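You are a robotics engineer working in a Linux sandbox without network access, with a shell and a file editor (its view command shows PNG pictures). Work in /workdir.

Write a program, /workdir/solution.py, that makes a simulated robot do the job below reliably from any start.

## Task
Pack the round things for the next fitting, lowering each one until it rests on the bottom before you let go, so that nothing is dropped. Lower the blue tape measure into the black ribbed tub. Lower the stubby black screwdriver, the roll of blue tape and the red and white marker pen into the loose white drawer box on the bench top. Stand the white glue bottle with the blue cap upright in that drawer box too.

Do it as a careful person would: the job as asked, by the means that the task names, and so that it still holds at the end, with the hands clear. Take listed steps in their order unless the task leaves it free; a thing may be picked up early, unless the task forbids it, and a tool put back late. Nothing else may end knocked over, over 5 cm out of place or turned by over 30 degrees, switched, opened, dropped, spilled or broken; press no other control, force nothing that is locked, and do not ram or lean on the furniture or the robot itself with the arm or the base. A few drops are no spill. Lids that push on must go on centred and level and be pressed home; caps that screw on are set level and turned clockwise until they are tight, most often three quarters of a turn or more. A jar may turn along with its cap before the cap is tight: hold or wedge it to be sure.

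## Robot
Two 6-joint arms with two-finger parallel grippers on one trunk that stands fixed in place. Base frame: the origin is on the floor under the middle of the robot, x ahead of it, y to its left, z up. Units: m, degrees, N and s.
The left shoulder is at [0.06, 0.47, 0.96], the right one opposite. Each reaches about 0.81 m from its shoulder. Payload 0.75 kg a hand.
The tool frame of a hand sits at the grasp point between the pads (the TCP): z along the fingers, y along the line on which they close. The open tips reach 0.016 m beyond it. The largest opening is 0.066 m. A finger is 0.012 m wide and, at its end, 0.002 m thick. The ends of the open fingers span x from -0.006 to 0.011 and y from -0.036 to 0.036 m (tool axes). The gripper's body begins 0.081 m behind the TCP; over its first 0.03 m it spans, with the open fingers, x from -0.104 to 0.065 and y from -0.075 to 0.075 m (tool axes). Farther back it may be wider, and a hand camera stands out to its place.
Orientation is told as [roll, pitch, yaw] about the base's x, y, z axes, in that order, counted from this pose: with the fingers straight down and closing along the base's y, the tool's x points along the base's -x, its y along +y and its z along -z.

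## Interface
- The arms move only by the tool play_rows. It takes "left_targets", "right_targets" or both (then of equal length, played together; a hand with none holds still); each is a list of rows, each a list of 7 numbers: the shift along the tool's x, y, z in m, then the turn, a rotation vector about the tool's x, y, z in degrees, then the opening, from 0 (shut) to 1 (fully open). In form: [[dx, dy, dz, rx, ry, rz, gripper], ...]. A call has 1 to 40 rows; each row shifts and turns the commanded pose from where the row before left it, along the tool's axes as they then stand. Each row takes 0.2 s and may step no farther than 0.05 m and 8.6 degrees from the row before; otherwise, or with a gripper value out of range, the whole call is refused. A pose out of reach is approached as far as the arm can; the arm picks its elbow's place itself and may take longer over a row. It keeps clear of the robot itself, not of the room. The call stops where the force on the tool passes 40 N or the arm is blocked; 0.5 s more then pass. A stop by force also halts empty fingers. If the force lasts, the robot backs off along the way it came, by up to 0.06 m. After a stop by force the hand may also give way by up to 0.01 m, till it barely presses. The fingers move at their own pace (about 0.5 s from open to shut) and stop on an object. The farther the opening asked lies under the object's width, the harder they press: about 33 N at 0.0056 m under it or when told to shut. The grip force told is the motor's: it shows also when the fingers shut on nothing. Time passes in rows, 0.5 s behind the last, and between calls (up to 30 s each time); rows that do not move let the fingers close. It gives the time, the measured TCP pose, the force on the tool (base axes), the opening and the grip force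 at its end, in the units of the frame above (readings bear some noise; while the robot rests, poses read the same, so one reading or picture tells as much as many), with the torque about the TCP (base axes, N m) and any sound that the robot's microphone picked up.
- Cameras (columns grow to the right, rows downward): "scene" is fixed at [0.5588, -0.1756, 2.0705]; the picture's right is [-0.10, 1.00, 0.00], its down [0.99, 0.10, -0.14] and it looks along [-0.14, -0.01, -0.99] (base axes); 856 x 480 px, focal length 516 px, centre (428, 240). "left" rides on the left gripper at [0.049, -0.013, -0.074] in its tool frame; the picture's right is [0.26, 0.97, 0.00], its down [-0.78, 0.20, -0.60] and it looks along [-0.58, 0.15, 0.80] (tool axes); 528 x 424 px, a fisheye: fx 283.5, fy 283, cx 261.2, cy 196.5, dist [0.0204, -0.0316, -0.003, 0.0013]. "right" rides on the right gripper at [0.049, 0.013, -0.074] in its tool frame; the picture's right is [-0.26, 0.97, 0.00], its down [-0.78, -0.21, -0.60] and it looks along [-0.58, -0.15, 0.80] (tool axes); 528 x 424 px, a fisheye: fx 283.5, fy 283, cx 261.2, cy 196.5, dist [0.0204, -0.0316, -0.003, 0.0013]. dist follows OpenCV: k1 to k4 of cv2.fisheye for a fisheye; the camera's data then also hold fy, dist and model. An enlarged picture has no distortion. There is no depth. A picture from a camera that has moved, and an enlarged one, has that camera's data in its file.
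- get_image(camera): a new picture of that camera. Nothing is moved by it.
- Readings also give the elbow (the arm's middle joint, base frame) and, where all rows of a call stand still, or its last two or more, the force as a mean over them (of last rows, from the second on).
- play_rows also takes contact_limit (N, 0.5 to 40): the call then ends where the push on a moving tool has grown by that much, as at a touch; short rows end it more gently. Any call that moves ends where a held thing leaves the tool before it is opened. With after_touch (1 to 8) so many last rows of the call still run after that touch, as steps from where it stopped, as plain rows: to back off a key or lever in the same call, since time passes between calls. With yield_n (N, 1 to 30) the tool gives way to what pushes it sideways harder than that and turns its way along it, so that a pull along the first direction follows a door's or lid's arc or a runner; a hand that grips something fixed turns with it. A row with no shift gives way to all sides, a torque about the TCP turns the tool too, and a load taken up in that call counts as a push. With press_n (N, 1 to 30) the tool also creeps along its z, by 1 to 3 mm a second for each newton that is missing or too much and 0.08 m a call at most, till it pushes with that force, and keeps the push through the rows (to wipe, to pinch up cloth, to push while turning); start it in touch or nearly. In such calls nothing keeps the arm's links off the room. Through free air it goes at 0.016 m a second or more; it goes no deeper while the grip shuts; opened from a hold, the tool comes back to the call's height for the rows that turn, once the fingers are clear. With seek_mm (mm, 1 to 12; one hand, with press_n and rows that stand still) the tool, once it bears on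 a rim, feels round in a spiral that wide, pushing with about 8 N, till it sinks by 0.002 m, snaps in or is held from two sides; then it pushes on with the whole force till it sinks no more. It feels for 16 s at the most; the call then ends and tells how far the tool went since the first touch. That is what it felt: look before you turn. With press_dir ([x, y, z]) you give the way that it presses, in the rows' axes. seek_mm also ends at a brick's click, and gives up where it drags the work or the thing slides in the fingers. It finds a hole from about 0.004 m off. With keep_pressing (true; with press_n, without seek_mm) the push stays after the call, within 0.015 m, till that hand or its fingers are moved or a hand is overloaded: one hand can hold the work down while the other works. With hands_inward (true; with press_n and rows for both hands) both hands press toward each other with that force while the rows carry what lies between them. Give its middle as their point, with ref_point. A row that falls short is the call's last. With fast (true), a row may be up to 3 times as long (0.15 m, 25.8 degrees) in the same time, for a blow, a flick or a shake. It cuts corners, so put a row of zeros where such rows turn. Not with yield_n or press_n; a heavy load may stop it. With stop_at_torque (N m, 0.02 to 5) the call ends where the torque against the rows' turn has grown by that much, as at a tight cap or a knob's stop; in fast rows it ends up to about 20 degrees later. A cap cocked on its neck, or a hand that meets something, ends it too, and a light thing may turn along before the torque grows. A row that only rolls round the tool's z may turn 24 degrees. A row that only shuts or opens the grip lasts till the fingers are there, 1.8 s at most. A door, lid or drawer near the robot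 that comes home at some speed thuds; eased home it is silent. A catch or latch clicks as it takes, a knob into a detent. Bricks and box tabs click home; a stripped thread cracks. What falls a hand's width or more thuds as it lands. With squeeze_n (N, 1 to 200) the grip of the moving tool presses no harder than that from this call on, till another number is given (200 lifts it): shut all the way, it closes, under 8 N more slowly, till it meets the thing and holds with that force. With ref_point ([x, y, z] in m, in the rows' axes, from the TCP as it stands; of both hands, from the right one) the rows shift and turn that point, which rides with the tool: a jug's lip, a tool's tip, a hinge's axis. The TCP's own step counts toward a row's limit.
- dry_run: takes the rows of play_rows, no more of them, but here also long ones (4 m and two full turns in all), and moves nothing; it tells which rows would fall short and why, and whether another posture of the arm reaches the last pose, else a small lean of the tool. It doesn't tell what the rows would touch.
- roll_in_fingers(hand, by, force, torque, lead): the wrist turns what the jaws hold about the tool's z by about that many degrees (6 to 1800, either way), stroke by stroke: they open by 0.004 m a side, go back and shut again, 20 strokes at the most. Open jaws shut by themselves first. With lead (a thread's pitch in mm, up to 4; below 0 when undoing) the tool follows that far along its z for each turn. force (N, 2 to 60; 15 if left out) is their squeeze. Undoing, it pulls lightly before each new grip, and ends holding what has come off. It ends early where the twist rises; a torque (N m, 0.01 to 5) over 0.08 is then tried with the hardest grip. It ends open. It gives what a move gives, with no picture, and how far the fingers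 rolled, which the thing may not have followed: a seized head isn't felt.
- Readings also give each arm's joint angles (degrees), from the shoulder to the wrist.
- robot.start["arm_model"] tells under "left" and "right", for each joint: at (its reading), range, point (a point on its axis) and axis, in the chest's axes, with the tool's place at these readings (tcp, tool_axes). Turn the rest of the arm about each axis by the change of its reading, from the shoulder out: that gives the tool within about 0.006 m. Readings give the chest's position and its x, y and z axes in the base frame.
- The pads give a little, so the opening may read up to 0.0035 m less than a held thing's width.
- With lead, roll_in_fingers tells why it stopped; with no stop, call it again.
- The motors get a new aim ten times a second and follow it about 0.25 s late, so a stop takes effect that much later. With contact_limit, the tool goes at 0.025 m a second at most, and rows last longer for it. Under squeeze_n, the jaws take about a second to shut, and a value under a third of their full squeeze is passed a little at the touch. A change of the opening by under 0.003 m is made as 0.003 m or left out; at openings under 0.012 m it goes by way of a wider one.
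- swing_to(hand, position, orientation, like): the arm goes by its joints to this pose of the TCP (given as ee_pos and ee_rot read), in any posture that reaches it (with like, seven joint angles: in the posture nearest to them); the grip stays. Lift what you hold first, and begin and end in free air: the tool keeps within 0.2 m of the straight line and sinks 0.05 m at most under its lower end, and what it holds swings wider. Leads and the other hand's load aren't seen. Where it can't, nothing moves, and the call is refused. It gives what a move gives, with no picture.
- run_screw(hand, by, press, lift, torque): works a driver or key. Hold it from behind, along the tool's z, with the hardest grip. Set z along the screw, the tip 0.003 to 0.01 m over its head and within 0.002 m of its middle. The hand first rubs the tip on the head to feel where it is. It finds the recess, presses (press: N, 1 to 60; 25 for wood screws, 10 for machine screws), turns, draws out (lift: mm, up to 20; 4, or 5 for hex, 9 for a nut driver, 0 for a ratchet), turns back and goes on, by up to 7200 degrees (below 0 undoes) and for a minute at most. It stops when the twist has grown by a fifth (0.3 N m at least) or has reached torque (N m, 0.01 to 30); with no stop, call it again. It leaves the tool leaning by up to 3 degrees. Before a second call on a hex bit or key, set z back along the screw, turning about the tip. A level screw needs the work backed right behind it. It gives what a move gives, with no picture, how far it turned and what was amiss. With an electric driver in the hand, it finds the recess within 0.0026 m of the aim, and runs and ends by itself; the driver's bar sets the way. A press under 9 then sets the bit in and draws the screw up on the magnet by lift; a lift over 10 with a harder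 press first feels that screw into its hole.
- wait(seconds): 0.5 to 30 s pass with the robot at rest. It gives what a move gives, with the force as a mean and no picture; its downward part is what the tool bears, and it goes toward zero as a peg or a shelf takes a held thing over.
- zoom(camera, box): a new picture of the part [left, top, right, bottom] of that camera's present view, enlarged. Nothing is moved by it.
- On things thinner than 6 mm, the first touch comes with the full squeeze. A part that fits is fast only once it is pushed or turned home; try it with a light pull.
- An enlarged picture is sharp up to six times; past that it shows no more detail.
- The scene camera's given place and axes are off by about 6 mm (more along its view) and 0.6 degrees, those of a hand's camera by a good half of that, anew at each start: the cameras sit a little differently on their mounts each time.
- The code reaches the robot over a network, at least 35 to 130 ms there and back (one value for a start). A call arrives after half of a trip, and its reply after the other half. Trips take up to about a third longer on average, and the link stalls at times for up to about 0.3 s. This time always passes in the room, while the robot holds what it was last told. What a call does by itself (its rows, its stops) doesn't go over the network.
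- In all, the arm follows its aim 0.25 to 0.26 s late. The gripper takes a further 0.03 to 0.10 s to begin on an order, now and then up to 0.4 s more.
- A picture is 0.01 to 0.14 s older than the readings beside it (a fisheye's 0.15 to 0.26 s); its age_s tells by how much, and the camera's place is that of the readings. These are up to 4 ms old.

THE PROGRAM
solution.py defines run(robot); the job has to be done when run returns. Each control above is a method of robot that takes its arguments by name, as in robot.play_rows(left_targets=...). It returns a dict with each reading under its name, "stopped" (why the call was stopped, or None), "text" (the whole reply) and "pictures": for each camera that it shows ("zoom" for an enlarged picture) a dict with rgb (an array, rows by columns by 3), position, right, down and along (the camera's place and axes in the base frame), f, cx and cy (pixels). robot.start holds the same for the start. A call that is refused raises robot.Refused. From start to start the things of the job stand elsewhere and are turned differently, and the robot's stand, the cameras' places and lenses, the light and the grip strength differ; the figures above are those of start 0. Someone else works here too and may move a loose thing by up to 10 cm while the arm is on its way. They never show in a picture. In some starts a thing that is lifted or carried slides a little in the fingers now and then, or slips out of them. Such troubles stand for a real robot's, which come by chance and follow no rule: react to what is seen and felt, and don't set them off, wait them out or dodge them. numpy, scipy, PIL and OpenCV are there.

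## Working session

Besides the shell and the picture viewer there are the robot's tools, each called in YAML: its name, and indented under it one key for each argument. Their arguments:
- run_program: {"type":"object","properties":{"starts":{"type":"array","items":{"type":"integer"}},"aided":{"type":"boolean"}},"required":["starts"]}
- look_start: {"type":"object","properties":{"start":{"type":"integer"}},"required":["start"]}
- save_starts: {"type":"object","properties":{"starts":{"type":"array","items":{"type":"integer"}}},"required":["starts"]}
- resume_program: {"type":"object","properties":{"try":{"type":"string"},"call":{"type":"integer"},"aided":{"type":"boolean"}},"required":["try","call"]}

Start 0 reads:
clock: 0.0
left_ee_pos: [0.2779, 0.0837, 1.1166]
left_ee_rot: [0.5, 0.3, 0.0]
left_wrist_force: [-0.2, -0.4, 1.4]
left_wrist_torque: [0.07, 0.0, 0.0]
left_width: 0.0659
left_grip_force: 0.1
left_joint angles: [60.6, 20.6, 0.0, 50.6, 0.0, 109.3, 60.5]
left_elbow: [0.1387, 0.329, 1.2201]
right_ee_pos: [0.2531, -0.657, 1.1386]
right_ee_rot: [1.0, 1.1, 0.0]
right_wrist_force: [0.7, -0.5, 1.0]
right_wrist_torque: [0.02, 0.05, -0.01]
right_width: 0.0659
right_grip_force: 0.1
right_joint angles: [-44.1, -14.4, 0.0, 90.3, 0.0, 105.6, -44.1]
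right_elbow: [0.048, -0.4581, 1.265]
chest position: [0.0001, 0.0, 0.96]
chest axes: [[1.0, -0.0002, 0.0], [0.0002, 1.0, 0.0], [0.0, 0.0, 1.0]]
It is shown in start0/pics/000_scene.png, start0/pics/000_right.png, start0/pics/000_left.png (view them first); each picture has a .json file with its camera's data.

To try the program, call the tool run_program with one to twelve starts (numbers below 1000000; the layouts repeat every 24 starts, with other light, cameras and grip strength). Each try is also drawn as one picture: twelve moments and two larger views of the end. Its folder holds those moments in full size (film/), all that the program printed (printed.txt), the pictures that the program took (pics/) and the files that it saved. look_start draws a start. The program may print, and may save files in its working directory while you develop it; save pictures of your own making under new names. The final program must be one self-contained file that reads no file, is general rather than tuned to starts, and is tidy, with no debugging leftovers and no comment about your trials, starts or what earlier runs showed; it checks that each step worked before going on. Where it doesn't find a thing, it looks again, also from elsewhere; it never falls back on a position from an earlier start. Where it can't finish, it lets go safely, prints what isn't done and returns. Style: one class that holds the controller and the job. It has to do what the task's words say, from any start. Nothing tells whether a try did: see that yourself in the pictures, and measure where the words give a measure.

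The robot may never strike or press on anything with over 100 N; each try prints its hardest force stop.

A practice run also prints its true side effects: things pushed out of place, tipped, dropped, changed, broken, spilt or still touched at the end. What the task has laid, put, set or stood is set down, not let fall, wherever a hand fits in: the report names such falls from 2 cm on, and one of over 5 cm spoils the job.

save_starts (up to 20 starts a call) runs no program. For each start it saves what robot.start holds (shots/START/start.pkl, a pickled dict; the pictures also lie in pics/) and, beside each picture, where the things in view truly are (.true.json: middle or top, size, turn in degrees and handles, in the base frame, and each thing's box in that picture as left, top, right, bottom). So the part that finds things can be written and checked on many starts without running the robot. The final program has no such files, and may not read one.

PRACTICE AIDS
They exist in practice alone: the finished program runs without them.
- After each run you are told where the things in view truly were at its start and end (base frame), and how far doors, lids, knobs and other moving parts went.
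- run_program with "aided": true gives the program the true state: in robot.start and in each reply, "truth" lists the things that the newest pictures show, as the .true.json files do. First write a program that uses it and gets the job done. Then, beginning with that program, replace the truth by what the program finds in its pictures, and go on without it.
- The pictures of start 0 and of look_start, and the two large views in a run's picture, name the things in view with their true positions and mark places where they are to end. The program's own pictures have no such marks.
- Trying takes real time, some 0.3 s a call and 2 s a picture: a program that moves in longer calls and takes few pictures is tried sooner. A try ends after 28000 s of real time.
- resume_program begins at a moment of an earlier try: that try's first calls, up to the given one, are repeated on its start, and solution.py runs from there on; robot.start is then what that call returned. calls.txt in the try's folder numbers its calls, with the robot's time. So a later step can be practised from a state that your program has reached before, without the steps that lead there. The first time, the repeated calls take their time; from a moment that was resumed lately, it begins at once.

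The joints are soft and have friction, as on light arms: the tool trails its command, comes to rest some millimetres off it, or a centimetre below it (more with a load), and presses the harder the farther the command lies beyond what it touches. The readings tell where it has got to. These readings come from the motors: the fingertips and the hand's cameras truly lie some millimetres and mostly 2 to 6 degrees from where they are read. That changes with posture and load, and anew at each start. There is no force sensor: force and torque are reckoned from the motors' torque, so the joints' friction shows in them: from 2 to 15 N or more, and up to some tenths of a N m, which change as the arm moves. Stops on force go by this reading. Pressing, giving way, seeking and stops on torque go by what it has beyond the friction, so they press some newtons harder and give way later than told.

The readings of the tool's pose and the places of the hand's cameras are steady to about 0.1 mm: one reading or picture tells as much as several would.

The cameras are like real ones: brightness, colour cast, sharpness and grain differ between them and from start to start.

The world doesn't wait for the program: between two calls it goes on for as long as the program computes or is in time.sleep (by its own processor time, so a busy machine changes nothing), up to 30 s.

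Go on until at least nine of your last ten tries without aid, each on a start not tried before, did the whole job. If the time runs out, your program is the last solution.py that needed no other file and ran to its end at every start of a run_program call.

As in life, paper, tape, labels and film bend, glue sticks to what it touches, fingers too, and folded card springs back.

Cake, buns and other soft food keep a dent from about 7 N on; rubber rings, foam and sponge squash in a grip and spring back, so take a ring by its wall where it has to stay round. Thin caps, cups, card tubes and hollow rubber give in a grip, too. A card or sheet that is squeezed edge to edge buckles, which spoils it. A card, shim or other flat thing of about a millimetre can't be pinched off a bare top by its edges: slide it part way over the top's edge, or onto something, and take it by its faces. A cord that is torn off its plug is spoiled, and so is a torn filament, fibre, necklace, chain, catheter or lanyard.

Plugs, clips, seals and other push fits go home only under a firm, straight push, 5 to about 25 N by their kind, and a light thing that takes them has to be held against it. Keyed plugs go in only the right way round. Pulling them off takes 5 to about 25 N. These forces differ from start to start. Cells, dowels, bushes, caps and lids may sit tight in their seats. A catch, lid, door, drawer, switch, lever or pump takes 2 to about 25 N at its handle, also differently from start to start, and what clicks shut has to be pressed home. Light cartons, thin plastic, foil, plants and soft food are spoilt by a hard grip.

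```bash
cd /workdir; ls -laR . | head -50; cat start0/pics/*.json; nproc; free -g; python3 -c "import cv2, numpy, scipy; print(cv2.__version__, numpy.__version__, scipy.__version__)"; python3 --version; pip list 2>/dev/null
```

```text
.:
total 16
drwxr-xr-x  4 agent agent 4096 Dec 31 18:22 .
drwxr-xr-x 22 root  root  4096 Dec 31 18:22 ..
drwxr-xr-x  2 agent agent 4096 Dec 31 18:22 pics
drwxr-xr-x  3 agent agent 4096 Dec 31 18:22 start0

./pics:
total 8
drwxr-xr-x 2 agent agent 4096 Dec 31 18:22 .
drwxr-xr-x 4 agent agent 4096 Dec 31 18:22 ..

./start0:
total 12
drwxr-xr-x 3 agent agent 4096 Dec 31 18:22 .
drwxr-xr-x 4 agent agent 4096 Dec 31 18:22 ..
drwxr-xr-x 2 agent agent 4096 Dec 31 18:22 pics

./start0/pics:
total 1172
drwxr-xr-x 2 agent agent   4096 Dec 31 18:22 .
drwxr-xr-x 3 agent agent   4096 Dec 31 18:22 ..
-rw-r--r-- 1 agent agent    271 Jan  1  1970 000_left.json
-rw-r--r-- 1 agent agent 314058 Jan  1  1970 000_left.png
-rw-r--r-- 1 agent agent    276 Jan  1  1970 000_right.json
-rw-r--r-- 1 agent agent 290506 Jan  1  1970 000_right.png
-rw-r--r-- 1 agent agent    197 Jan  1  1970 000_scene.json
-rw-r--r-- 1 agent agent 571275 Jan  1  1970 000_scene.png
{"position": [0.2294, 0.07, 1.1904], "right": [-0.255, 0.9669, 0.0097], "down": [0.7785, 0.1993, 0.5953], "along": [0.5736, 0.1593, -0.8035], "f": 283.5, "cx": 261.2, "cy": 196.5, "fy": 283.0, "dist": [0.0204, -0.0316, -0.003, 0.0013], "model": "fisheye", "age_s": 0.158}{"position": [0.2061, -0.6457, 1.2136], "right": [0.2579, 0.9661, 0.0124], "down": [0.7862, -0.2173, 0.5786], "along": [0.5617, -0.1395, -0.8155], "f": 283.5, "cx": 261.2, "cy": 196.5, "fy": 283.0, "dist": [0.0204, -0.0316, -0.003, 0.0013], "model": "fisheye", "age_s": 0.216}{"position": [0.5588, -0.1756, 2.0705], "right": [-0.098, 0.9952, 0.0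], "down": [0.9859, 0.0971, -0.136], "along": [-0.1354, -0.0133, -0.9907], "f": 516.3, "cx": 428.0, "cy": 240.0, "age_s": 0.016}2
               total        used        free      shared  buff/cache   available
Mem:               3           0           3           0           0           3
Swap:              0           0           0
4.12.0 2.3.5 1.16.1
Python 3.13.15
```

View /workdir/start0/pics/000_scene.png

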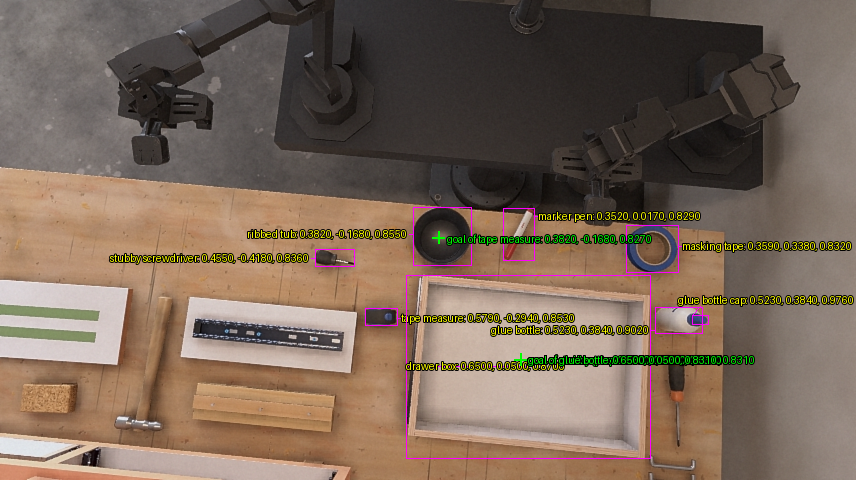

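View /workdir/start0/pics/000_left.png

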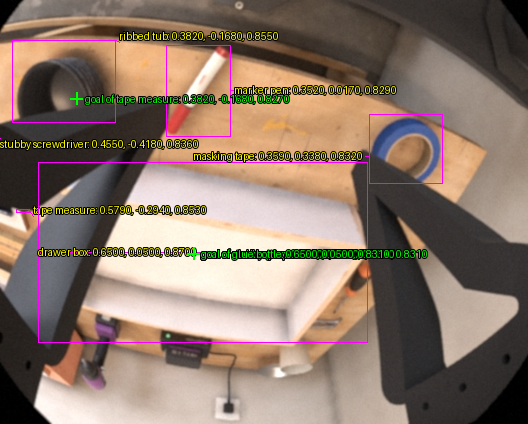

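View /workdir/start0/pics/000_right.png

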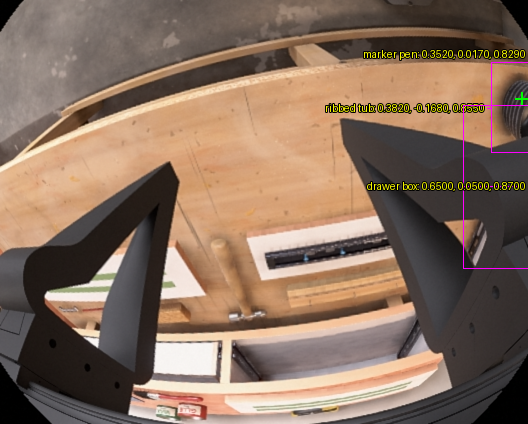

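save_starts:
  starts: [0,1,2,3,4,5,6,7,8,9,10,11,12,13,14,15,16,17,18,19]

```text
shots/0: start.pkl, pics/000_scene.true.json, pics/000_right.true.json, pics/000_left.true.json
shots/1: start.pkl, pics/000_scene.true.json, pics/000_right.true.json, pics/000_left.true.json
shots/2: start.pkl, pics/000_scene.true.json, pics/000_right.true.json, pics/000_left.true.json
shots/3: start.pkl, pics/000_scene.true.json, pics/000_right.true.json, pics/000_left.true.json
shots/4: start.pkl, pics/000_scene.true.json, pics/000_right.true.json, pics/000_left.true.json
shots/5: start.pkl, pics/000_scene.true.json, pics/000_right.true.json, pics/000_left.true.json
shots/6: start.pkl, pics/000_scene.true.json, pics/000_right.true.json, pics/000_left.true.json
shots/7: start.pkl, pics/000_scene.true.json, pics/000_right.true.json, pics/000_left.true.json
shots/8: start.pkl, pics/000_scene.true.json, pics/000_right.true.json, pics/000_left.true.json
shots/9: start.pkl, pics/000_scene.true.json, pics/000_right.true.json, pics/000_left.true.json
shots/10: start.pkl, pics/000_scene.true.json, pics/000_right.true.json, pics/000_left.true.json
shots/11: start.pkl, pics/000_scene.true.json, pics/000_right.true.json, pics/000_left.true.json
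shots/12: start.pkl, pics/000_scene.true.json, pics/000_right.true.json, pics/000_left.true.json
shots/13: start.pkl, pics/000_scene.true.json, pics/000_right.true.json, pics/000_left.true.json
shots/14: start.pkl, pics/000_scene.true.json, pics/000_right.true.json, pics/000_left.true.json
shots/15: start.pkl, pics/000_scene.true.json, pics/000_right.true.json, pics/000_left.true.json
shots/16: start.pkl, pics/000_scene.true.json, pics/000_right.true.json, pics/000_left.true.json
shots/17: start.pkl, pics/000_scene.true.json, pics/000_right.true.json, pics/000_left.true.json
shots/18: start.pkl, pics/000_scene.true.json, pics/000_right.true.json, pics/000_left.true.json
shots/19: start.pkl, pics/000_scene.true.json, pics/000_right.true.json, pics/000_left.true.json
```

```bash
cd /workdir; ls -R shots | head -30; ls pics | head
```

```text
shots:
0
1
10
11
12
13
14
15
16
17
18
19
2
3
4
5
6
7
8
9

shots/0:
pics
start.pkl

shots/0/pics:
000_left.json
000_left.png
000_left.true.json
```

```bash
cd /workdir; cat shots/0/pics/000_scene.true.json; echo; python3 -c "
import pickle
d=pickle.load(open('shots/0/start.pkl','rb'))
for k,v in d.items():
    if k=='pictures':
        for c,p in v.items(): print(c,{kk:(vv if kk!='rgb' else vv.shape) for kk,vv in p.items()})
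    else: print(k,repr(v))
"
```

```text
{"time_s": 0.0, "things": [{"name": "tape measure", "centre": [0.579, -0.294, 0.853], "size": [0.072, 0.032, 0.067], "yaw": 94.0, "tilt": 1, "foot_top_z": [0.82, 0.887], "box": [365, 308, 397, 325]}, {"name": "ribbed tub", "centre": [0.382, -0.168, 0.855], "size": [0.134, 0.131, 0.071], "yaw": -4.0, "tilt": 0, "foot_top_z": [0.82, 0.891], "box": [413, 207, 471, 265]}, {"name": "stubby screwdriver", "centre": [0.455, -0.418, 0.836], "size": [0.095, 0.036, 0.033], "yaw": 84.0, "tilt": 0, "foot_top_z": [0.82, 0.853], "handles": [[0.452, -0.444, 0.836]], "box": [315, 249, 354, 266]}, {"name": "drawer box", "centre": [0.65, 0.05, 0.87], "size": [0.523, 0.345, 0.1], "yaw": -90.0, "tilt": 0, "foot_top_z": [0.82, 0.92], "box": [406, 275, 650, 458]}, {"name": "masking tape", "centre": [0.359, 0.338, 0.832], "size": [0.112, 0.112, 0.025], "yaw": -177.0, "tilt": 0, "foot_top_z": [0.82, 0.845], "box": [626, 225, 678, 272]}, {"name": "marker pen", "centre": [0.352, 0.017, 0.829], "size": [0.135, 0.02, 0.018], "yaw": -23.0, "tilt": 0, "foot_top_z": [0.82, 0.838], "box": [503, 208, 534, 260]}, {"name": "glue bottle", "centre": [0.523, 0.384, 0.902], "size": [0.056, 0.056, 0.164], "yaw": -99.0, "tilt": 0, "foot_top_z": [0.82, 0.984], "box": [655, 307, 702, 333]}, {"name": "glue bottle cap", "centre": [0.523, 0.384, 0.976], "size": [0.019, 0.019, 0.028], "yaw": -99.0, "tilt": 0, "foot_top_z": [0.962, 0.99], "box": [692, 315, 708, 324]}]}
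stopped None
text 'clock: 0.0\nleft_ee_pos: [0.2779, 0.0837, 1.1166]\nleft_ee_rot: [0.5, 0.3, 0.0]\nleft_wrist_force: [-0.2, -0.4, 1.4]\nleft_wrist_torque: [0.07, 0.0, 0.0]\nleft_width: 0.0659\nleft_grip_force: 0.1\nleft_joint angles: [60.6, 20.6, 0.0, 50.6, 0.0, 109.3, 60.5]\nleft_elbow: [0.1387, 0.329, 1.2201]\nright_ee_pos: [0.2531, -0.657, 1.1386]\nright_ee_rot: [1.0, 1.1, 0.0]\nright_wrist_force: [0.7, -0.5, 1.0]\nright_wrist_torque: [0.02, 0.05, -0.01]\nright_width: 0.0659\nright_grip_force: 0.1\nright_joint angles: [-44.1, -14.4, 0.0, 90.3, 0.0, 105.6, -44.1]\nright_elbow: [0.048, -0.4581, 1.265]\nchest position: [0.0001, 0.0, 0.96]\nchest axes: [[1.0, -0.0002, 0.0], [0.0002, 1.0, 0.0], [0.0, 0.0, 1.0]]'
clock 0.0
left_ee_pos [0.2779, 0.0837, 1.1166]
left_ee_rot [0.5, 0.3, 0.0]
left_wrist_force [-0.2, -0.4, 1.4]
left_wrist_torque [0.07, 0.0, 0.0]
left_width 0.0659
left_grip_force 0.1
left_joint angles [60.6, 20.6, 0.0, 50.6, 0.0, 109.3, 60.5]
left_elbow [0.1387, 0.329, 1.2201]
right_ee_pos [0.2531, -0.657, 1.1386]
right_ee_rot [1.0, 1.1, 0.0]
right_wrist_force [0.7, -0.5, 1.0]
right_wrist_torque [0.02, 0.05, -0.01]
right_width 0.0659
right_grip_force 0.1
right_joint angles [-44.1, -14.4, 0.0, 90.3, 0.0, 105.6, -44.1]
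right_elbow [0.048, -0.4581, 1.265]
chest position [0.0001, 0.0, 0.96]
chest axes [[1.0, -0.0002, 0.0], [0.0002, 1.0, 0.0], [0.0, 0.0, 1.0]]
scene {'position': array([ 0.5588, -0.1756,  2.0705]), 'right': array([-0.098 ,  0.9952,  0.    ]), 'down': array([ 0.9859,  0.0971, -0.136 ]), 'along': array([-0.1354, -0.0133, -0.9907]), 'f': 516.3, 'cx': 428.0, 'cy': 240.0, 'age_s': 0.016, 'rgb': (480, 856, 3)}
right {'position': array([ 0.2061, -0.6457,  1.2136]), 'right': array([0.2579, 0.9661, 0.0124]), 'down': array([ 0.7862, -0.2173,  0.5786]), 'along': array([ 0.5617, -0.1395, -0.8155]), 'f': 283.5, 'cx': 261.2, 'cy': 196.5, 'fy': 283.0, 'dist': array([ 0.0204, -0.0316, -0.003 ,  0.0013]), 'model': 'fisheye', 'age_s': 0.216, 'rgb': (424, 528, 3)}
left {'position': array([0.2294, 0.07  , 1.1904]), 'right': array([-0.255 ,  0.9669,  0.0097]), 'down': array([0.7785, 0.1993, 0.5953]), 'along': array([ 0.5736,  0.1593, -0.8035]), 'f': 283.5, 'cx': 261.2, 'cy': 196.5, 'fy': 283.0, 'dist': array([ 0.0204, -0.0316, -0.003 ,  0.0013]), 'model': 'fisheye', 'age_s': 0.158, 'rgb': (424, 528, 3)}
arm_model {'left': {'at': [60.58, 20.61, 0.0, 50.64, 0.01, 109.34, 60.52], 'range': [[-175.0, 175.0], [-104.0, 70.0], [0.0, 0.0], [2.0, 178.0], [-175.0, 175.0], [-105.0, 126.0], [-175.0, 175.0]], 'point': [[0.06, 0.47, -0.048], [0.06, 0.47, 0.0], [0.06, 0.47, 0.0], [0.1393, 0.3295, 0.2598], [0.2323, 0.1645, 0.3241], [0.2788, 0.082, 0.3562], [0.2783, 0.083, 0.2515]], 'axis': [[0.0, 0.0, -1.0], [0.871, 0.4912, 0.0], [0.0, 0.0, 0.0], [0.871, 0.4912, 0.0], [-0.4652, 0.8248, -0.3214], [0.8711, 0.4912, -0.0002], [0.0053, -0.009, 0.9999]], 'slides': [False, False, False, False, False, False, False], 'tcp': [0.2778, 0.0838, 0.1565], 'tool_axes': [[-1.0, 0.0002, 0.0045], [0.0002, 1.0, 0.009], [-0.0045,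 0.009, -1.0]]}, 'right': {'at': [-44.05, -14.39, 0.0, 90.32, -0.03, 105.58, -44.07], 'range': [[-175.0, 175.0], [-104.0, 70.0], [0.0, 0.0], [2.0, 178.0], [-175.0, 175.0], [-105.0, 126.0], [-175.0, 175.0]], 'point': [[0.06, -0.47, -0.0481], [0.06, -0.47, 0.0], [0.06, -0.47, 0.0], [0.0479, -0.4583, 0.3054], [0.1873, -0.5932, 0.354], [0.257, -0.6606, 0.3783], [0.255, -0.6587, 0.2736]], 'axis': [[0.0, 0.0, 1.0], [0.6953, 0.7187, 0.0], [0.0, 0.0, 0.0], [0.6953, 0.7187, 0.0], [0.6971, -0.6745, 0.2432], [0.6954, 0.7186, -0.0005], [-0.0192, 0.0179, -0.9997]], 'slides': [False, False, False, False, False, False, False], 'tcp': [0.2532, -0.657, 0.1787], 'tool_axes': [[-0.9998, 0.0006, 0.0184], [0.0009, 0.9998, 0.0179], [-0.0184, 0.0179, -0.9997]]}}
```

```bash
cd /workdir; mkdir -p viz; python3 -c "
from PIL import Image, ImageDraw
import numpy as np
for part,rng in enumerate([range(0,6),range(6,12),range(12,18)]):
    W=Image.new('RGB',(856*2,480*3))
    for k,i in enumerate(rng):
        im=Image.open(f'shots/{i}/pics/000_scene.png'); ImageDraw.Draw(im).text((5,5),str(i),fill='yellow')
        W.paste(im,((k%2)*856,(k//2)*480))
    W.save(f'viz/m{part}.png')
"
```

```text
(no output)
```

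View /workdir/viz/m0.png

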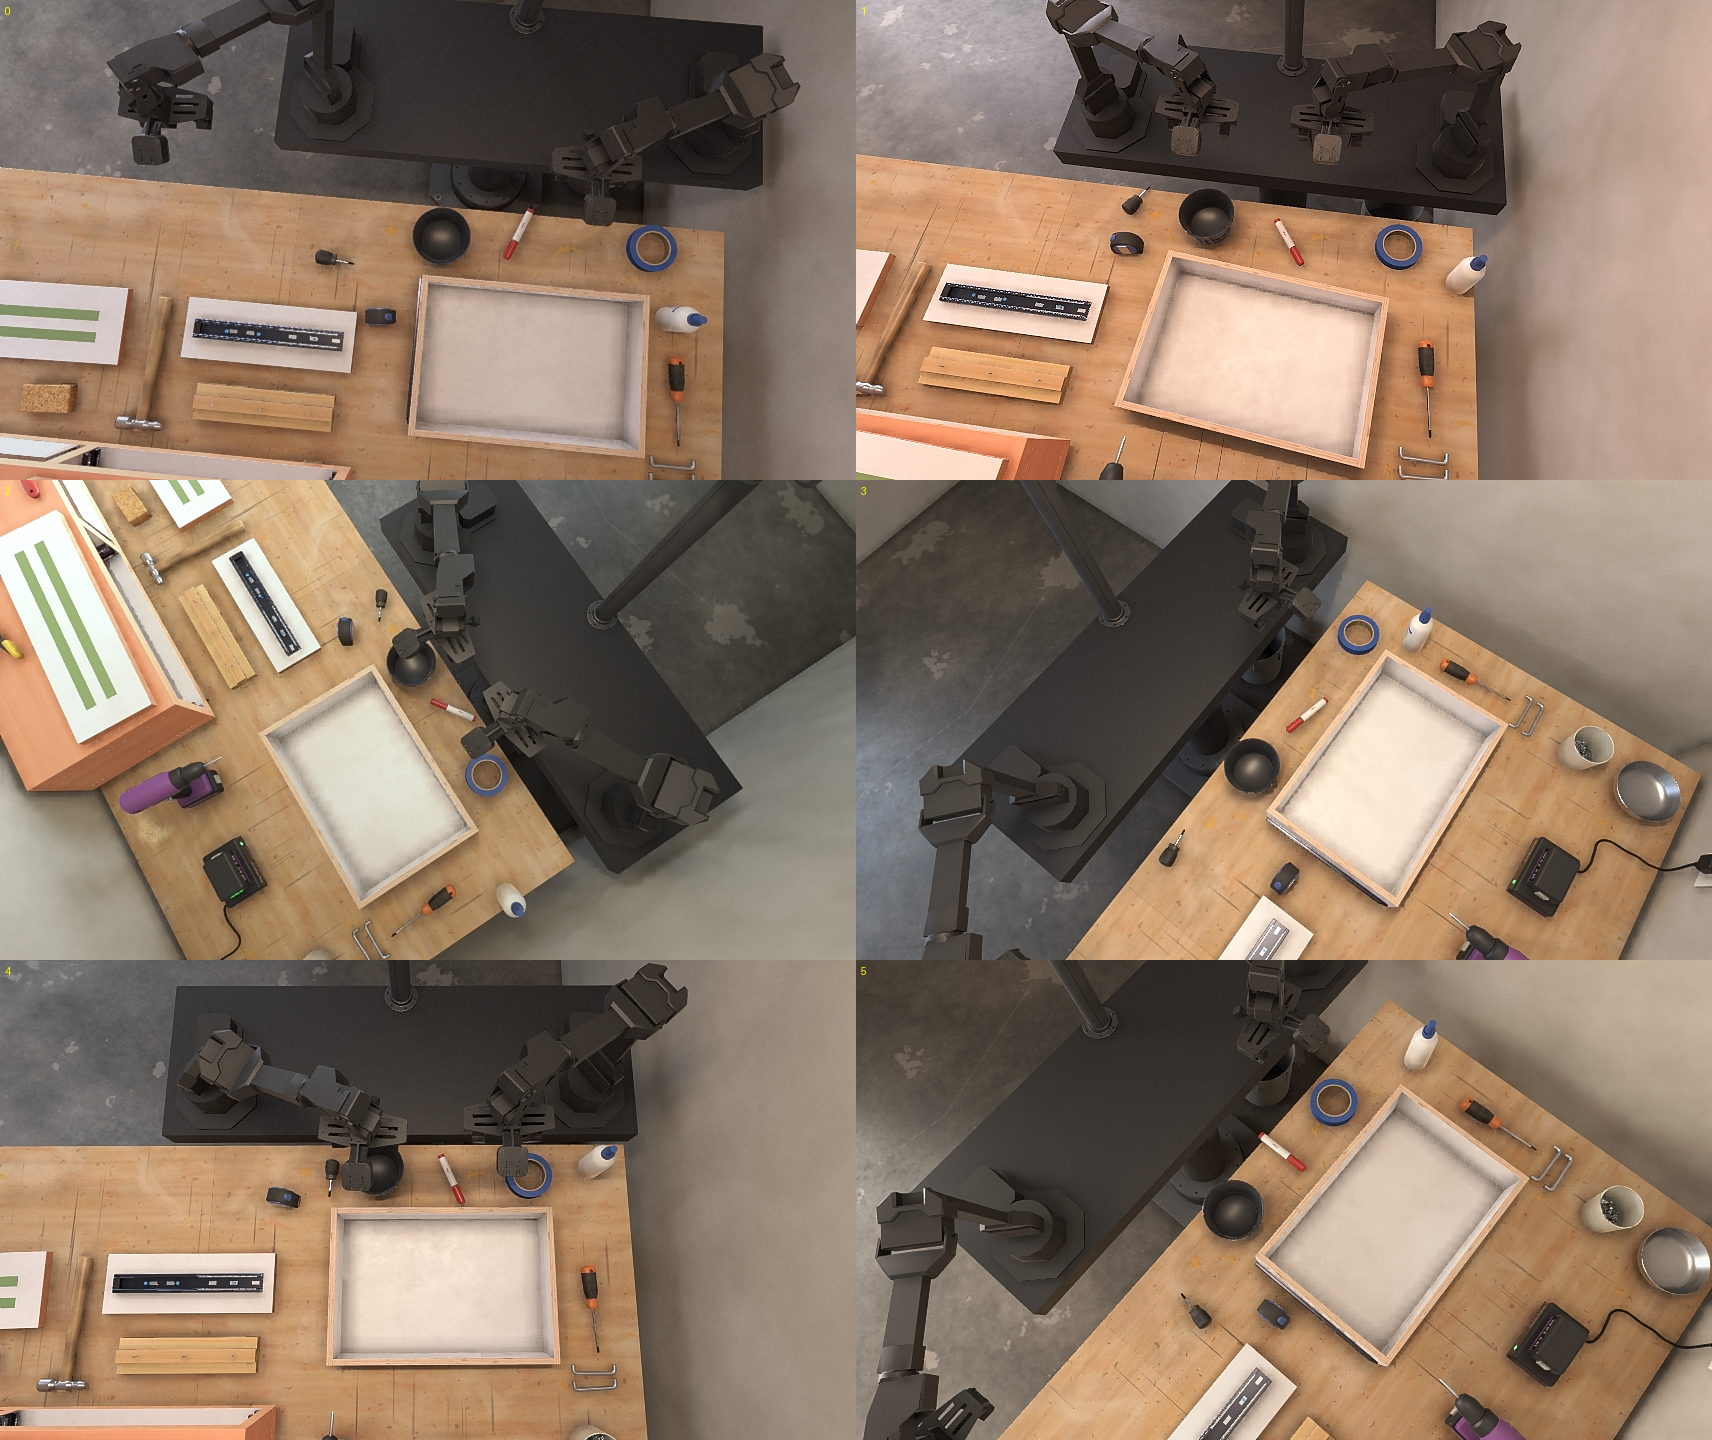

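View /workdir/viz/m1.png

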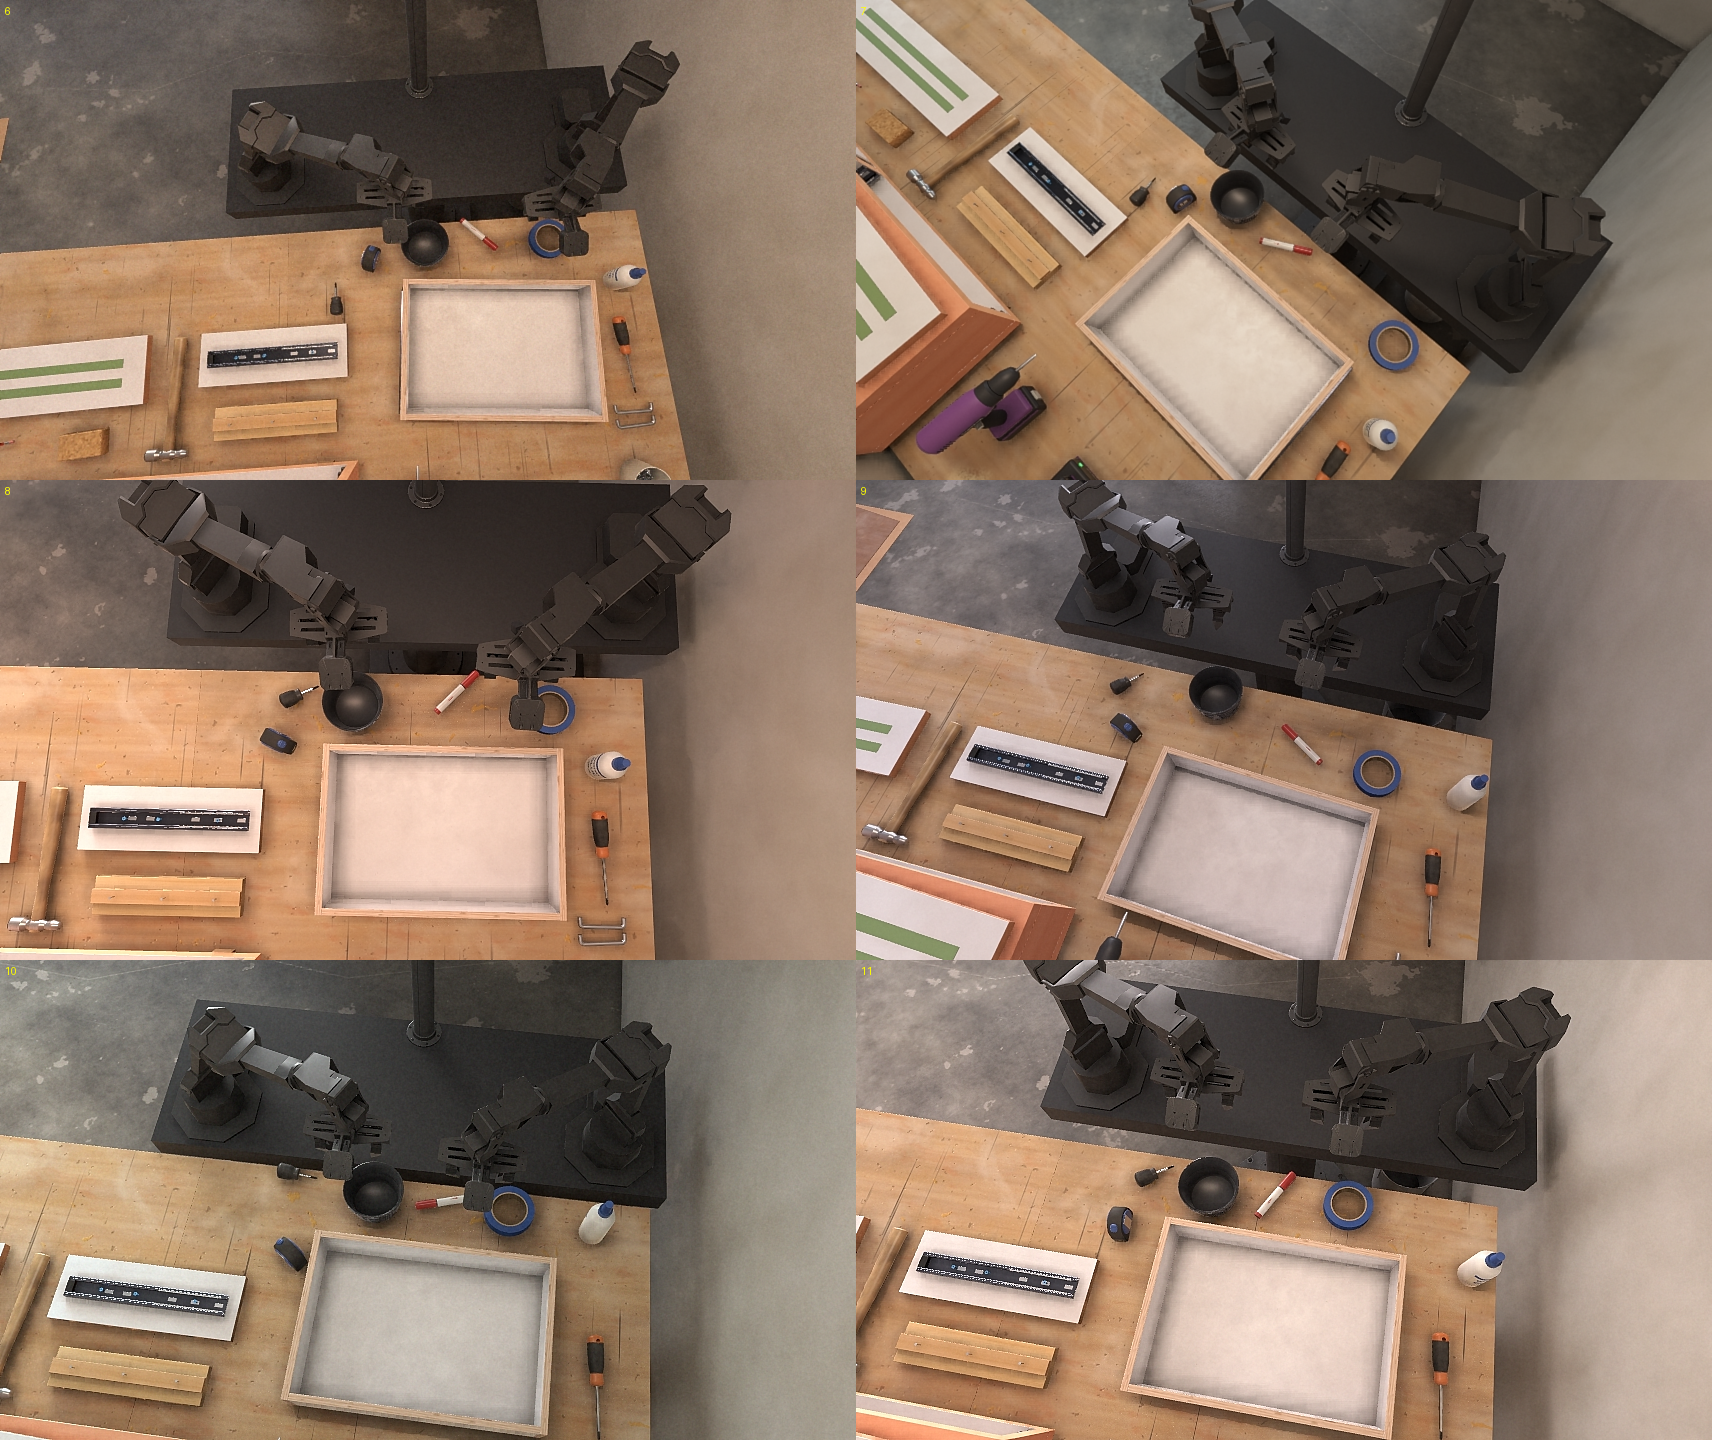

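save_starts:
  starts: [20,21,22,23,24,25,26,27,28,29,30,31,32,33,34,35,36,37,38,39]

```text
shots/20: start.pkl, pics/000_scene.true.json, pics/000_right.true.json, pics/000_left.true.json
shots/21: start.pkl, pics/000_scene.true.json, pics/000_right.true.json, pics/000_left.true.json
shots/22: start.pkl, pics/000_scene.true.json, pics/000_right.true.json, pics/000_left.true.json
shots/23: start.pkl, pics/000_scene.true.json, pics/000_right.true.json, pics/000_left.true.json
shots/24: start.pkl, pics/000_scene.true.json, pics/000_right.true.json, pics/000_left.true.json
shots/25: start.pkl, pics/000_scene.true.json, pics/000_right.true.json, pics/000_left.true.json
shots/26: start.pkl, pics/000_scene.true.json, pics/000_right.true.json, pics/000_left.true.json
shots/27: start.pkl, pics/000_scene.true.json, pics/000_right.true.json, pics/000_left.true.json
shots/28: start.pkl, pics/000_scene.true.json, pics/000_right.true.json, pics/000_left.true.json
shots/29: start.pkl, pics/000_scene.true.json, pics/000_right.true.json, pics/000_left.true.json
shots/30: start.pkl, pics/000_scene.true.json, pics/000_right.true.json, pics/000_left.true.json
shots/31: start.pkl, pics/000_scene.true.json, pics/000_right.true.json, pics/000_left.true.json
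shots/32: start.pkl, pics/000_scene.true.json, pics/000_right.true.json, pics/000_left.true.json
shots/33: start.pkl, pics/000_scene.true.json, pics/000_right.true.json, pics/000_left.true.json
shots/34: start.pkl, pics/000_scene.true.json, pics/000_right.true.json, pics/000_left.true.json
shots/35: start.pkl, pics/000_scene.true.json, pics/000_right.true.json, pics/000_left.true.json
shots/36: start.pkl, pics/000_scene.true.json, pics/000_right.true.json, pics/000_left.true.json
shots/37: start.pkl, pics/000_scene.true.json, pics/000_right.true.json, pics/000_left.true.json
shots/38: start.pkl, pics/000_scene.true.json, pics/000_right.true.json, pics/000_left.true.json
shots/39: start.pkl, pics/000_scene.true.json, pics/000_right.true.json, pics/000_left.true.json
```

```bash
cd /workdir; python3 -c "
import json,pickle,numpy as np
names=['tape measure','ribbed tub','stubby screwdriver','drawer box','masking tape','marker pen','glue bottle']
for i in range(40):
    T={}
    for c in ['scene','left','right']:
        for t in json.load(open(f'shots/{i}/pics/000_{c}.true.json'))['things']: T.setdefault(t['name'],t)
    d=pickle.load(open(f'shots/{i}/start.pkl','rb'))
    s=' | '.join((f\"{T[n]['centre'][0]:.2f},{T[n]['centre'][1]:5.2f},{T[n]['yaw']:4.0f}\" if n in T else '----') for n in names)
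    print(f'{i:2d}',s,'z',T['drawer box']['foot_top_z'],'cam',np.round(d['pictures']['scene']['position'],2),round(d['pictures']['scene']['f']), d['chest position'][2])
"
python3 -c "
import json,collections
S=collections.defaultdict(set)
for i in range(40):
    for t in json.load(open(f'/workdir/shots/{i}/pics/000_scene.true.json'))['things']: S[t['name']].add((tuple(t['size']),t['tilt']))
for k,v in S.items(): print(k,v)
"
```

```text
 0 0.58,-0.29,  94 | 0.38,-0.17,  -4 | 0.46,-0.42,  84 | 0.65, 0.05, -90 | 0.36, 0.34,-177 | 0.35, 0.02, -23 | 0.52, 0.38, -99 z [0.82, 0.92] cam [ 0.56 -0.18  2.07] 516 0.96
 1 0.42,-0.33, -83 | 0.33,-0.14,   0 | 0.29,-0.34, 156 | 0.64, 0.03,  85 | 0.33, 0.33, -27 | 0.35, 0.06,  35 | 0.40, 0.48,-146 z [0.82, 0.92] cam [0.82 0.11 1.93] 481 0.96
 2 0.44,-0.35,-122 | 0.34,-0.16,  86 | 0.32,-0.37,  54 | 0.60, 0.05, -90 | 0.33, 0.20,-128 | 0.30, 0.00, -55 | 0.45, 0.49,-165 z [0.82, 0.92] cam [0.47 0.14 1.99] 422 0.9602
 3 0.59,-0.29, -95 | 0.38,-0.13, 108 | 0.34,-0.39, 100 | 0.65, 0.05, -90 | 0.38, 0.34, 174 | 0.40, 0.07,-103 | 0.52, 0.41, -88 z [0.82, 0.92] cam [ 0.63 -0.34  2.05] 506 0.9601
 4 0.34,-0.29,  79 | 0.28,-0.06, -94 | 0.29,-0.17,  -4 | 0.55, 0.10, -90 | 0.28, 0.32,  13 | 0.29, 0.13,  23 | 0.26, 0.47,-159 z [0.82, 0.92] cam [0.56 0.05 1.99] 479 0.96
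 5 0.58,-0.27,   3 | 0.37,-0.15,   3 | 0.44,-0.37, 172 | 0.65, 0.05, -90 | 0.37, 0.20,-117 | 0.36, 0.03,   0 | 0.45, 0.42,-169 z [0.82, 0.92] cam [ 0.63 -0.29  2.07] 553 0.9599
 6 0.35,-0.17, 159 | 0.32,-0.02,-161 | 0.45,-0.28,-176 | 0.61, 0.16,  86 | 0.32, 0.34, 156 | 0.30, 0.14,  45 | 0.46, 0.51, -49 z [0.82, 0.92] cam [ 0.57 -0.02  1.96] 394 0.96
 7 0.40,-0.28, 170 | 0.30,-0.17,-174 | 0.44,-0.38,-168 | 0.60, 0.05, -90 | 0.32, 0.35,-141 | 0.31, 0.00, 118 | 0.50, 0.44, -17 z [0.82, 0.92] cam [0.58 0.25 1.93] 462 0.96
 8 0.42,-0.32,  64 | 0.33,-0.15, -90 | 0.31,-0.28, 118 | 0.60, 0.05, -90 | 0.33, 0.30,-171 | 0.29, 0.08, 136 | 0.46, 0.41,   5 z [0.82, 0.92] cam [0.53 0.02 1.94] 482 0.96
 9 0.45,-0.28,  67 | 0.31,-0.08,  -5 | 0.32,-0.33, 141 | 0.68, 0.10,  86 | 0.41, 0.35,  87 | 0.38, 0.16,-124 | 0.42, 0.55,-149 z [0.82, 0.92] cam [0.82 0.22 1.95] 480 0.96
10 0.41,-0.21,-125 | 0.26,-0.05,  80 | 0.22,-0.24,  87 | 0.55, 0.10, -90 | 0.25, 0.25, -85 | 0.24, 0.11, -73 | 0.28, 0.44, -72 z [0.82, 0.92] cam [0.81 0.16 2.21] 657 0.96
11 0.44,-0.32,   6 | 0.33,-0.14, -14 | 0.30,-0.28, 128 | 0.60, 0.05, -90 | 0.31, 0.18,-146 | 0.31, 0.01, 151 | 0.42, 0.46, 122 z [0.82, 0.92] cam [0.71 0.1  1.92] 502 0.96
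12 0.43,-0.15,   8 | 0.33,-0.05, -90 | 0.37,-0.28,-112 | 0.67, 0.12,  91 | 0.36, 0.36,  66 | 0.34, 0.12, 100 | 0.33, 0.53, 129 z [0.82, 0.92] cam [0.47 0.04 1.98] 436 0.96
13 0.40,-0.39,  15 | 0.33,-0.15, -90 | 0.36,-0.28, -89 | 0.63, 0.04, 100 | 0.33, 0.25,-169 | 0.33, 0.08, -91 | 0.40, 0.49,-140 z [0.82, 0.92] cam [ 0.64 -0.02  2.02] 422 0.96
14 0.45,-0.23, -19 | 0.29,-0.17,-105 | 0.32,-0.39,-132 | 0.59, 0.11,  96 | 0.28, 0.25,  60 | 0.32, 0.06,-128 | 0.27, 0.41, 132 z [0.82, 0.92] cam [ 0.72 -0.32  2.24] 589 0.9599
15 0.54,-0.27, 139 | 0.31,-0.16,-164 | 0.31,-0.33, -59 | 0.60, 0.05, -90 | 0.31, 0.21,-169 | 0.29, 0.01, -42 | 0.41, 0.39, -92 z [0.82, 0.92] cam [0.55 0.03 1.93] 458 0.96
16 0.40,-0.29,  99 | 0.33,-0.15, -90 | 0.33,-0.39,  -7 | 0.62, 0.01,  92 | 0.33, 0.30,-150 | 0.32, 0.01,-100 | 0.40, 0.46, 109 z [0.82, 0.92] cam [ 0.76 -0.07  1.93] 442 0.96
17 0.47,-0.42, 106 | 0.31,-0.16, -26 | 0.32,-0.44, -49 | 0.64, 0.02,  87 | 0.32, 0.26, 107 | 0.33,-0.00, -30 | 0.44, 0.48, -79 z [0.82, 0.92] cam [ 0.62 -0.    2.02] 479 0.9602
18 0.54,-0.23, -16 | 0.37,-0.07,-108 | 0.34,-0.33,-100 | 0.65, 0.10, -90 | 0.38, 0.24,  79 | 0.36, 0.14,-178 | 0.43, 0.41, -14 z [0.82, 0.92] cam [ 0.65 -0.22  2.05] 531 0.9599
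19 0.31,-0.25,-160 | 0.36,-0.10,  99 | 0.37,-0.38,-128 | 0.65, 0.01, -94 | 0.36, 0.27, -83 | 0.24, 0.12, 116 | 0.40, 0.46,  49 z [0.82, 0.92] cam [ 0.51 -0.3   1.96] 448 0.9599
20 0.35,-0.39, 127 | 0.29,-0.12,-179 | 0.39,-0.28,-140 | 0.60, 0.08,  90 | 0.29, 0.30,-108 | 0.29, 0.01, 160 | 0.43, 0.45,  85 z [0.82, 0.92] cam [ 0.78 -0.05  1.94] 478 0.96
21 0.35,-0.26, -28 | 0.26,-0.06, 172 | 0.26,-0.27,-100 | 0.62, 0.08, -83 | 0.26, 0.40,-165 | 0.30, 0.10, -65 | 0.38, 0.51,-126 z [0.82, 0.92] cam [0.53 0.11 2.01] 439 0.9601
22 0.51,-0.22,   4 | 0.28,-0.11,-100 | 0.31,-0.26, 106 | 0.56, 0.12,  90 | 0.28, 0.36, 159 | 0.32, 0.06,  61 | 0.36, 0.54,   3 z [0.82, 0.92] cam [0.59 0.16 1.94] 496 0.96
23 0.46,-0.26,  81 | 0.33,-0.14, -68 | 0.30,-0.43, 163 | 0.60, 0.05, -90 | 0.31, 0.21, -11 | 0.34, 0.01,-175 | 0.37, 0.39, -10 z [0.82, 0.92] cam [0.56 0.09 1.96] 515 0.9601
24 0.58,-0.29,  94 | 0.38,-0.17,  -4 | 0.46,-0.42,  84 | 0.65, 0.05, -90 | 0.36, 0.34,-177 | 0.35, 0.02, -23 | 0.52, 0.38, -99 z [0.82, 0.92] cam [ 0.67 -0.37  2.06] 560 0.9601
25 0.42,-0.33, -83 | 0.33,-0.14,   0 | 0.29,-0.34, 156 | 0.64, 0.03,  85 | 0.33, 0.33, -27 | 0.35, 0.06,  35 | 0.40, 0.48,-146 z [0.82, 0.92] cam [0.67 0.34 1.94] 452 0.9601
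26 0.44,-0.35,-122 | 0.34,-0.16,  86 | 0.32,-0.37,  54 | 0.60, 0.05, -90 | 0.33, 0.20,-128 | 0.30, 0.00, -55 | 0.45, 0.49,-165 z [0.82, 0.92] cam [0.73 0.14 1.94] 536 0.9601
27 0.59,-0.29, -95 | 0.38,-0.13, 108 | 0.34,-0.39, 100 | 0.65, 0.05, -90 | 0.38, 0.34, 174 | 0.40, 0.07,-103 | 0.52, 0.41, -88 z [0.82, 0.92] cam [ 0.68 -0.45  2.01] 574 0.9598
28 0.34,-0.29,  79 | 0.28,-0.06, -94 | 0.29,-0.17,  -4 | 0.55, 0.10, -90 | 0.28, 0.32,  13 | 0.29, 0.13,  23 | 0.26, 0.47,-159 z [0.82, 0.92] cam [0.72 0.08 2.31] 659 0.9599
29 0.58,-0.27,   3 | 0.37,-0.15,   3 | 0.44,-0.37, 172 | 0.65, 0.05, -90 | 0.37, 0.20,-117 | 0.36, 0.03,   0 | 0.45, 0.42,-169 z [0.82, 0.92] cam [0.64 0.04 1.94] 474 0.96
30 0.35,-0.17, 159 | 0.32,-0.02,-161 | 0.45,-0.28,-176 | 0.61, 0.16,  86 | 0.32, 0.34, 156 | 0.30, 0.14,  45 | 0.46, 0.51, -50 z [0.82, 0.92] cam [0.69 0.04 1.94] 427 0.9602
31 0.40,-0.28, 170 | 0.30,-0.17,-174 | 0.44,-0.38,-168 | 0.60, 0.05, -90 | 0.32, 0.35,-141 | 0.31, 0.00, 118 | 0.50, 0.44, -16 z [0.82, 0.92] cam [0.68 0.32 2.26] 620 0.96
32 0.42,-0.32,  64 | 0.33,-0.15, -90 | 0.31,-0.28, 118 | 0.60, 0.05, -90 | 0.33, 0.30,-171 | 0.29, 0.08, 136 | 0.46, 0.41,   5 z [0.82, 0.92] cam [ 0.76 -0.11  2.24] 616 0.9598
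33 0.45,-0.28,  67 | 0.31,-0.08,  -5 | 0.32,-0.33, 141 | 0.68, 0.10,  86 | 0.41, 0.35,  87 | 0.38, 0.16,-124 | 0.42, 0.55,-149 z [0.82, 0.92] cam [0.62 0.04 2.01] 396 0.96
34 0.41,-0.21,-125 | 0.26,-0.05,  80 | 0.22,-0.24,  87 | 0.55, 0.10, -90 | 0.25, 0.25, -85 | 0.24, 0.11, -73 | 0.28, 0.44, -72 z [0.82, 0.92] cam [0.78 0.18 2.22] 659 0.9599
35 0.44,-0.32,   6 | 0.33,-0.14, -14 | 0.30,-0.28, 128 | 0.60, 0.05, -90 | 0.31, 0.18,-146 | 0.31, 0.01, 151 | 0.42, 0.46, 123 z [0.82, 0.92] cam [ 0.61 -0.19  1.9 ] 410 0.9601
36 0.43,-0.15,   8 | 0.33,-0.05, -90 | 0.37,-0.28,-112 | 0.67, 0.12,  91 | 0.36, 0.36,  66 | 0.34, 0.12, 100 | 0.33, 0.53, 129 z [0.82, 0.92] cam [0.62 0.32 1.95] 542 0.9601
37 0.40,-0.39,  15 | 0.33,-0.15, -90 | 0.36,-0.28, -89 | 0.63, 0.04, 100 | 0.33, 0.25,-169 | 0.33, 0.08, -91 | 0.40, 0.49,-140 z [0.82, 0.92] cam [0.62 0.17 2.02] 543 0.9598
38 0.45,-0.23, -19 | 0.29,-0.17,-105 | 0.32,-0.39,-132 | 0.59, 0.11,  96 | 0.28, 0.25,  60 | 0.32, 0.06,-128 | 0.27, 0.41, 132 z [0.82, 0.92] cam [ 0.49 -0.13  1.96] 410 0.9598
39 0.54,-0.27, 139 | 0.31,-0.16,-164 | 0.31,-0.33, -59 | 0.60, 0.05, -90 | 0.31, 0.21,-169 | 0.29, 0.01, -42 | 0.41, 0.39, -92 z [0.82, 0.92] cam [ 0.61 -0.02  2.04] 496 0.96Traceback (most recent call last):
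  File "<string>", line 5, in <module>
    for t in json.load(open(f'/workdir/shots/{i}/pics/000_scene.true.json'))['things']: S[t['name']].add((tuple(t['size']),t['tilt']))
                                                                                                                ~^^^^^^^^
KeyError: 'size'
```

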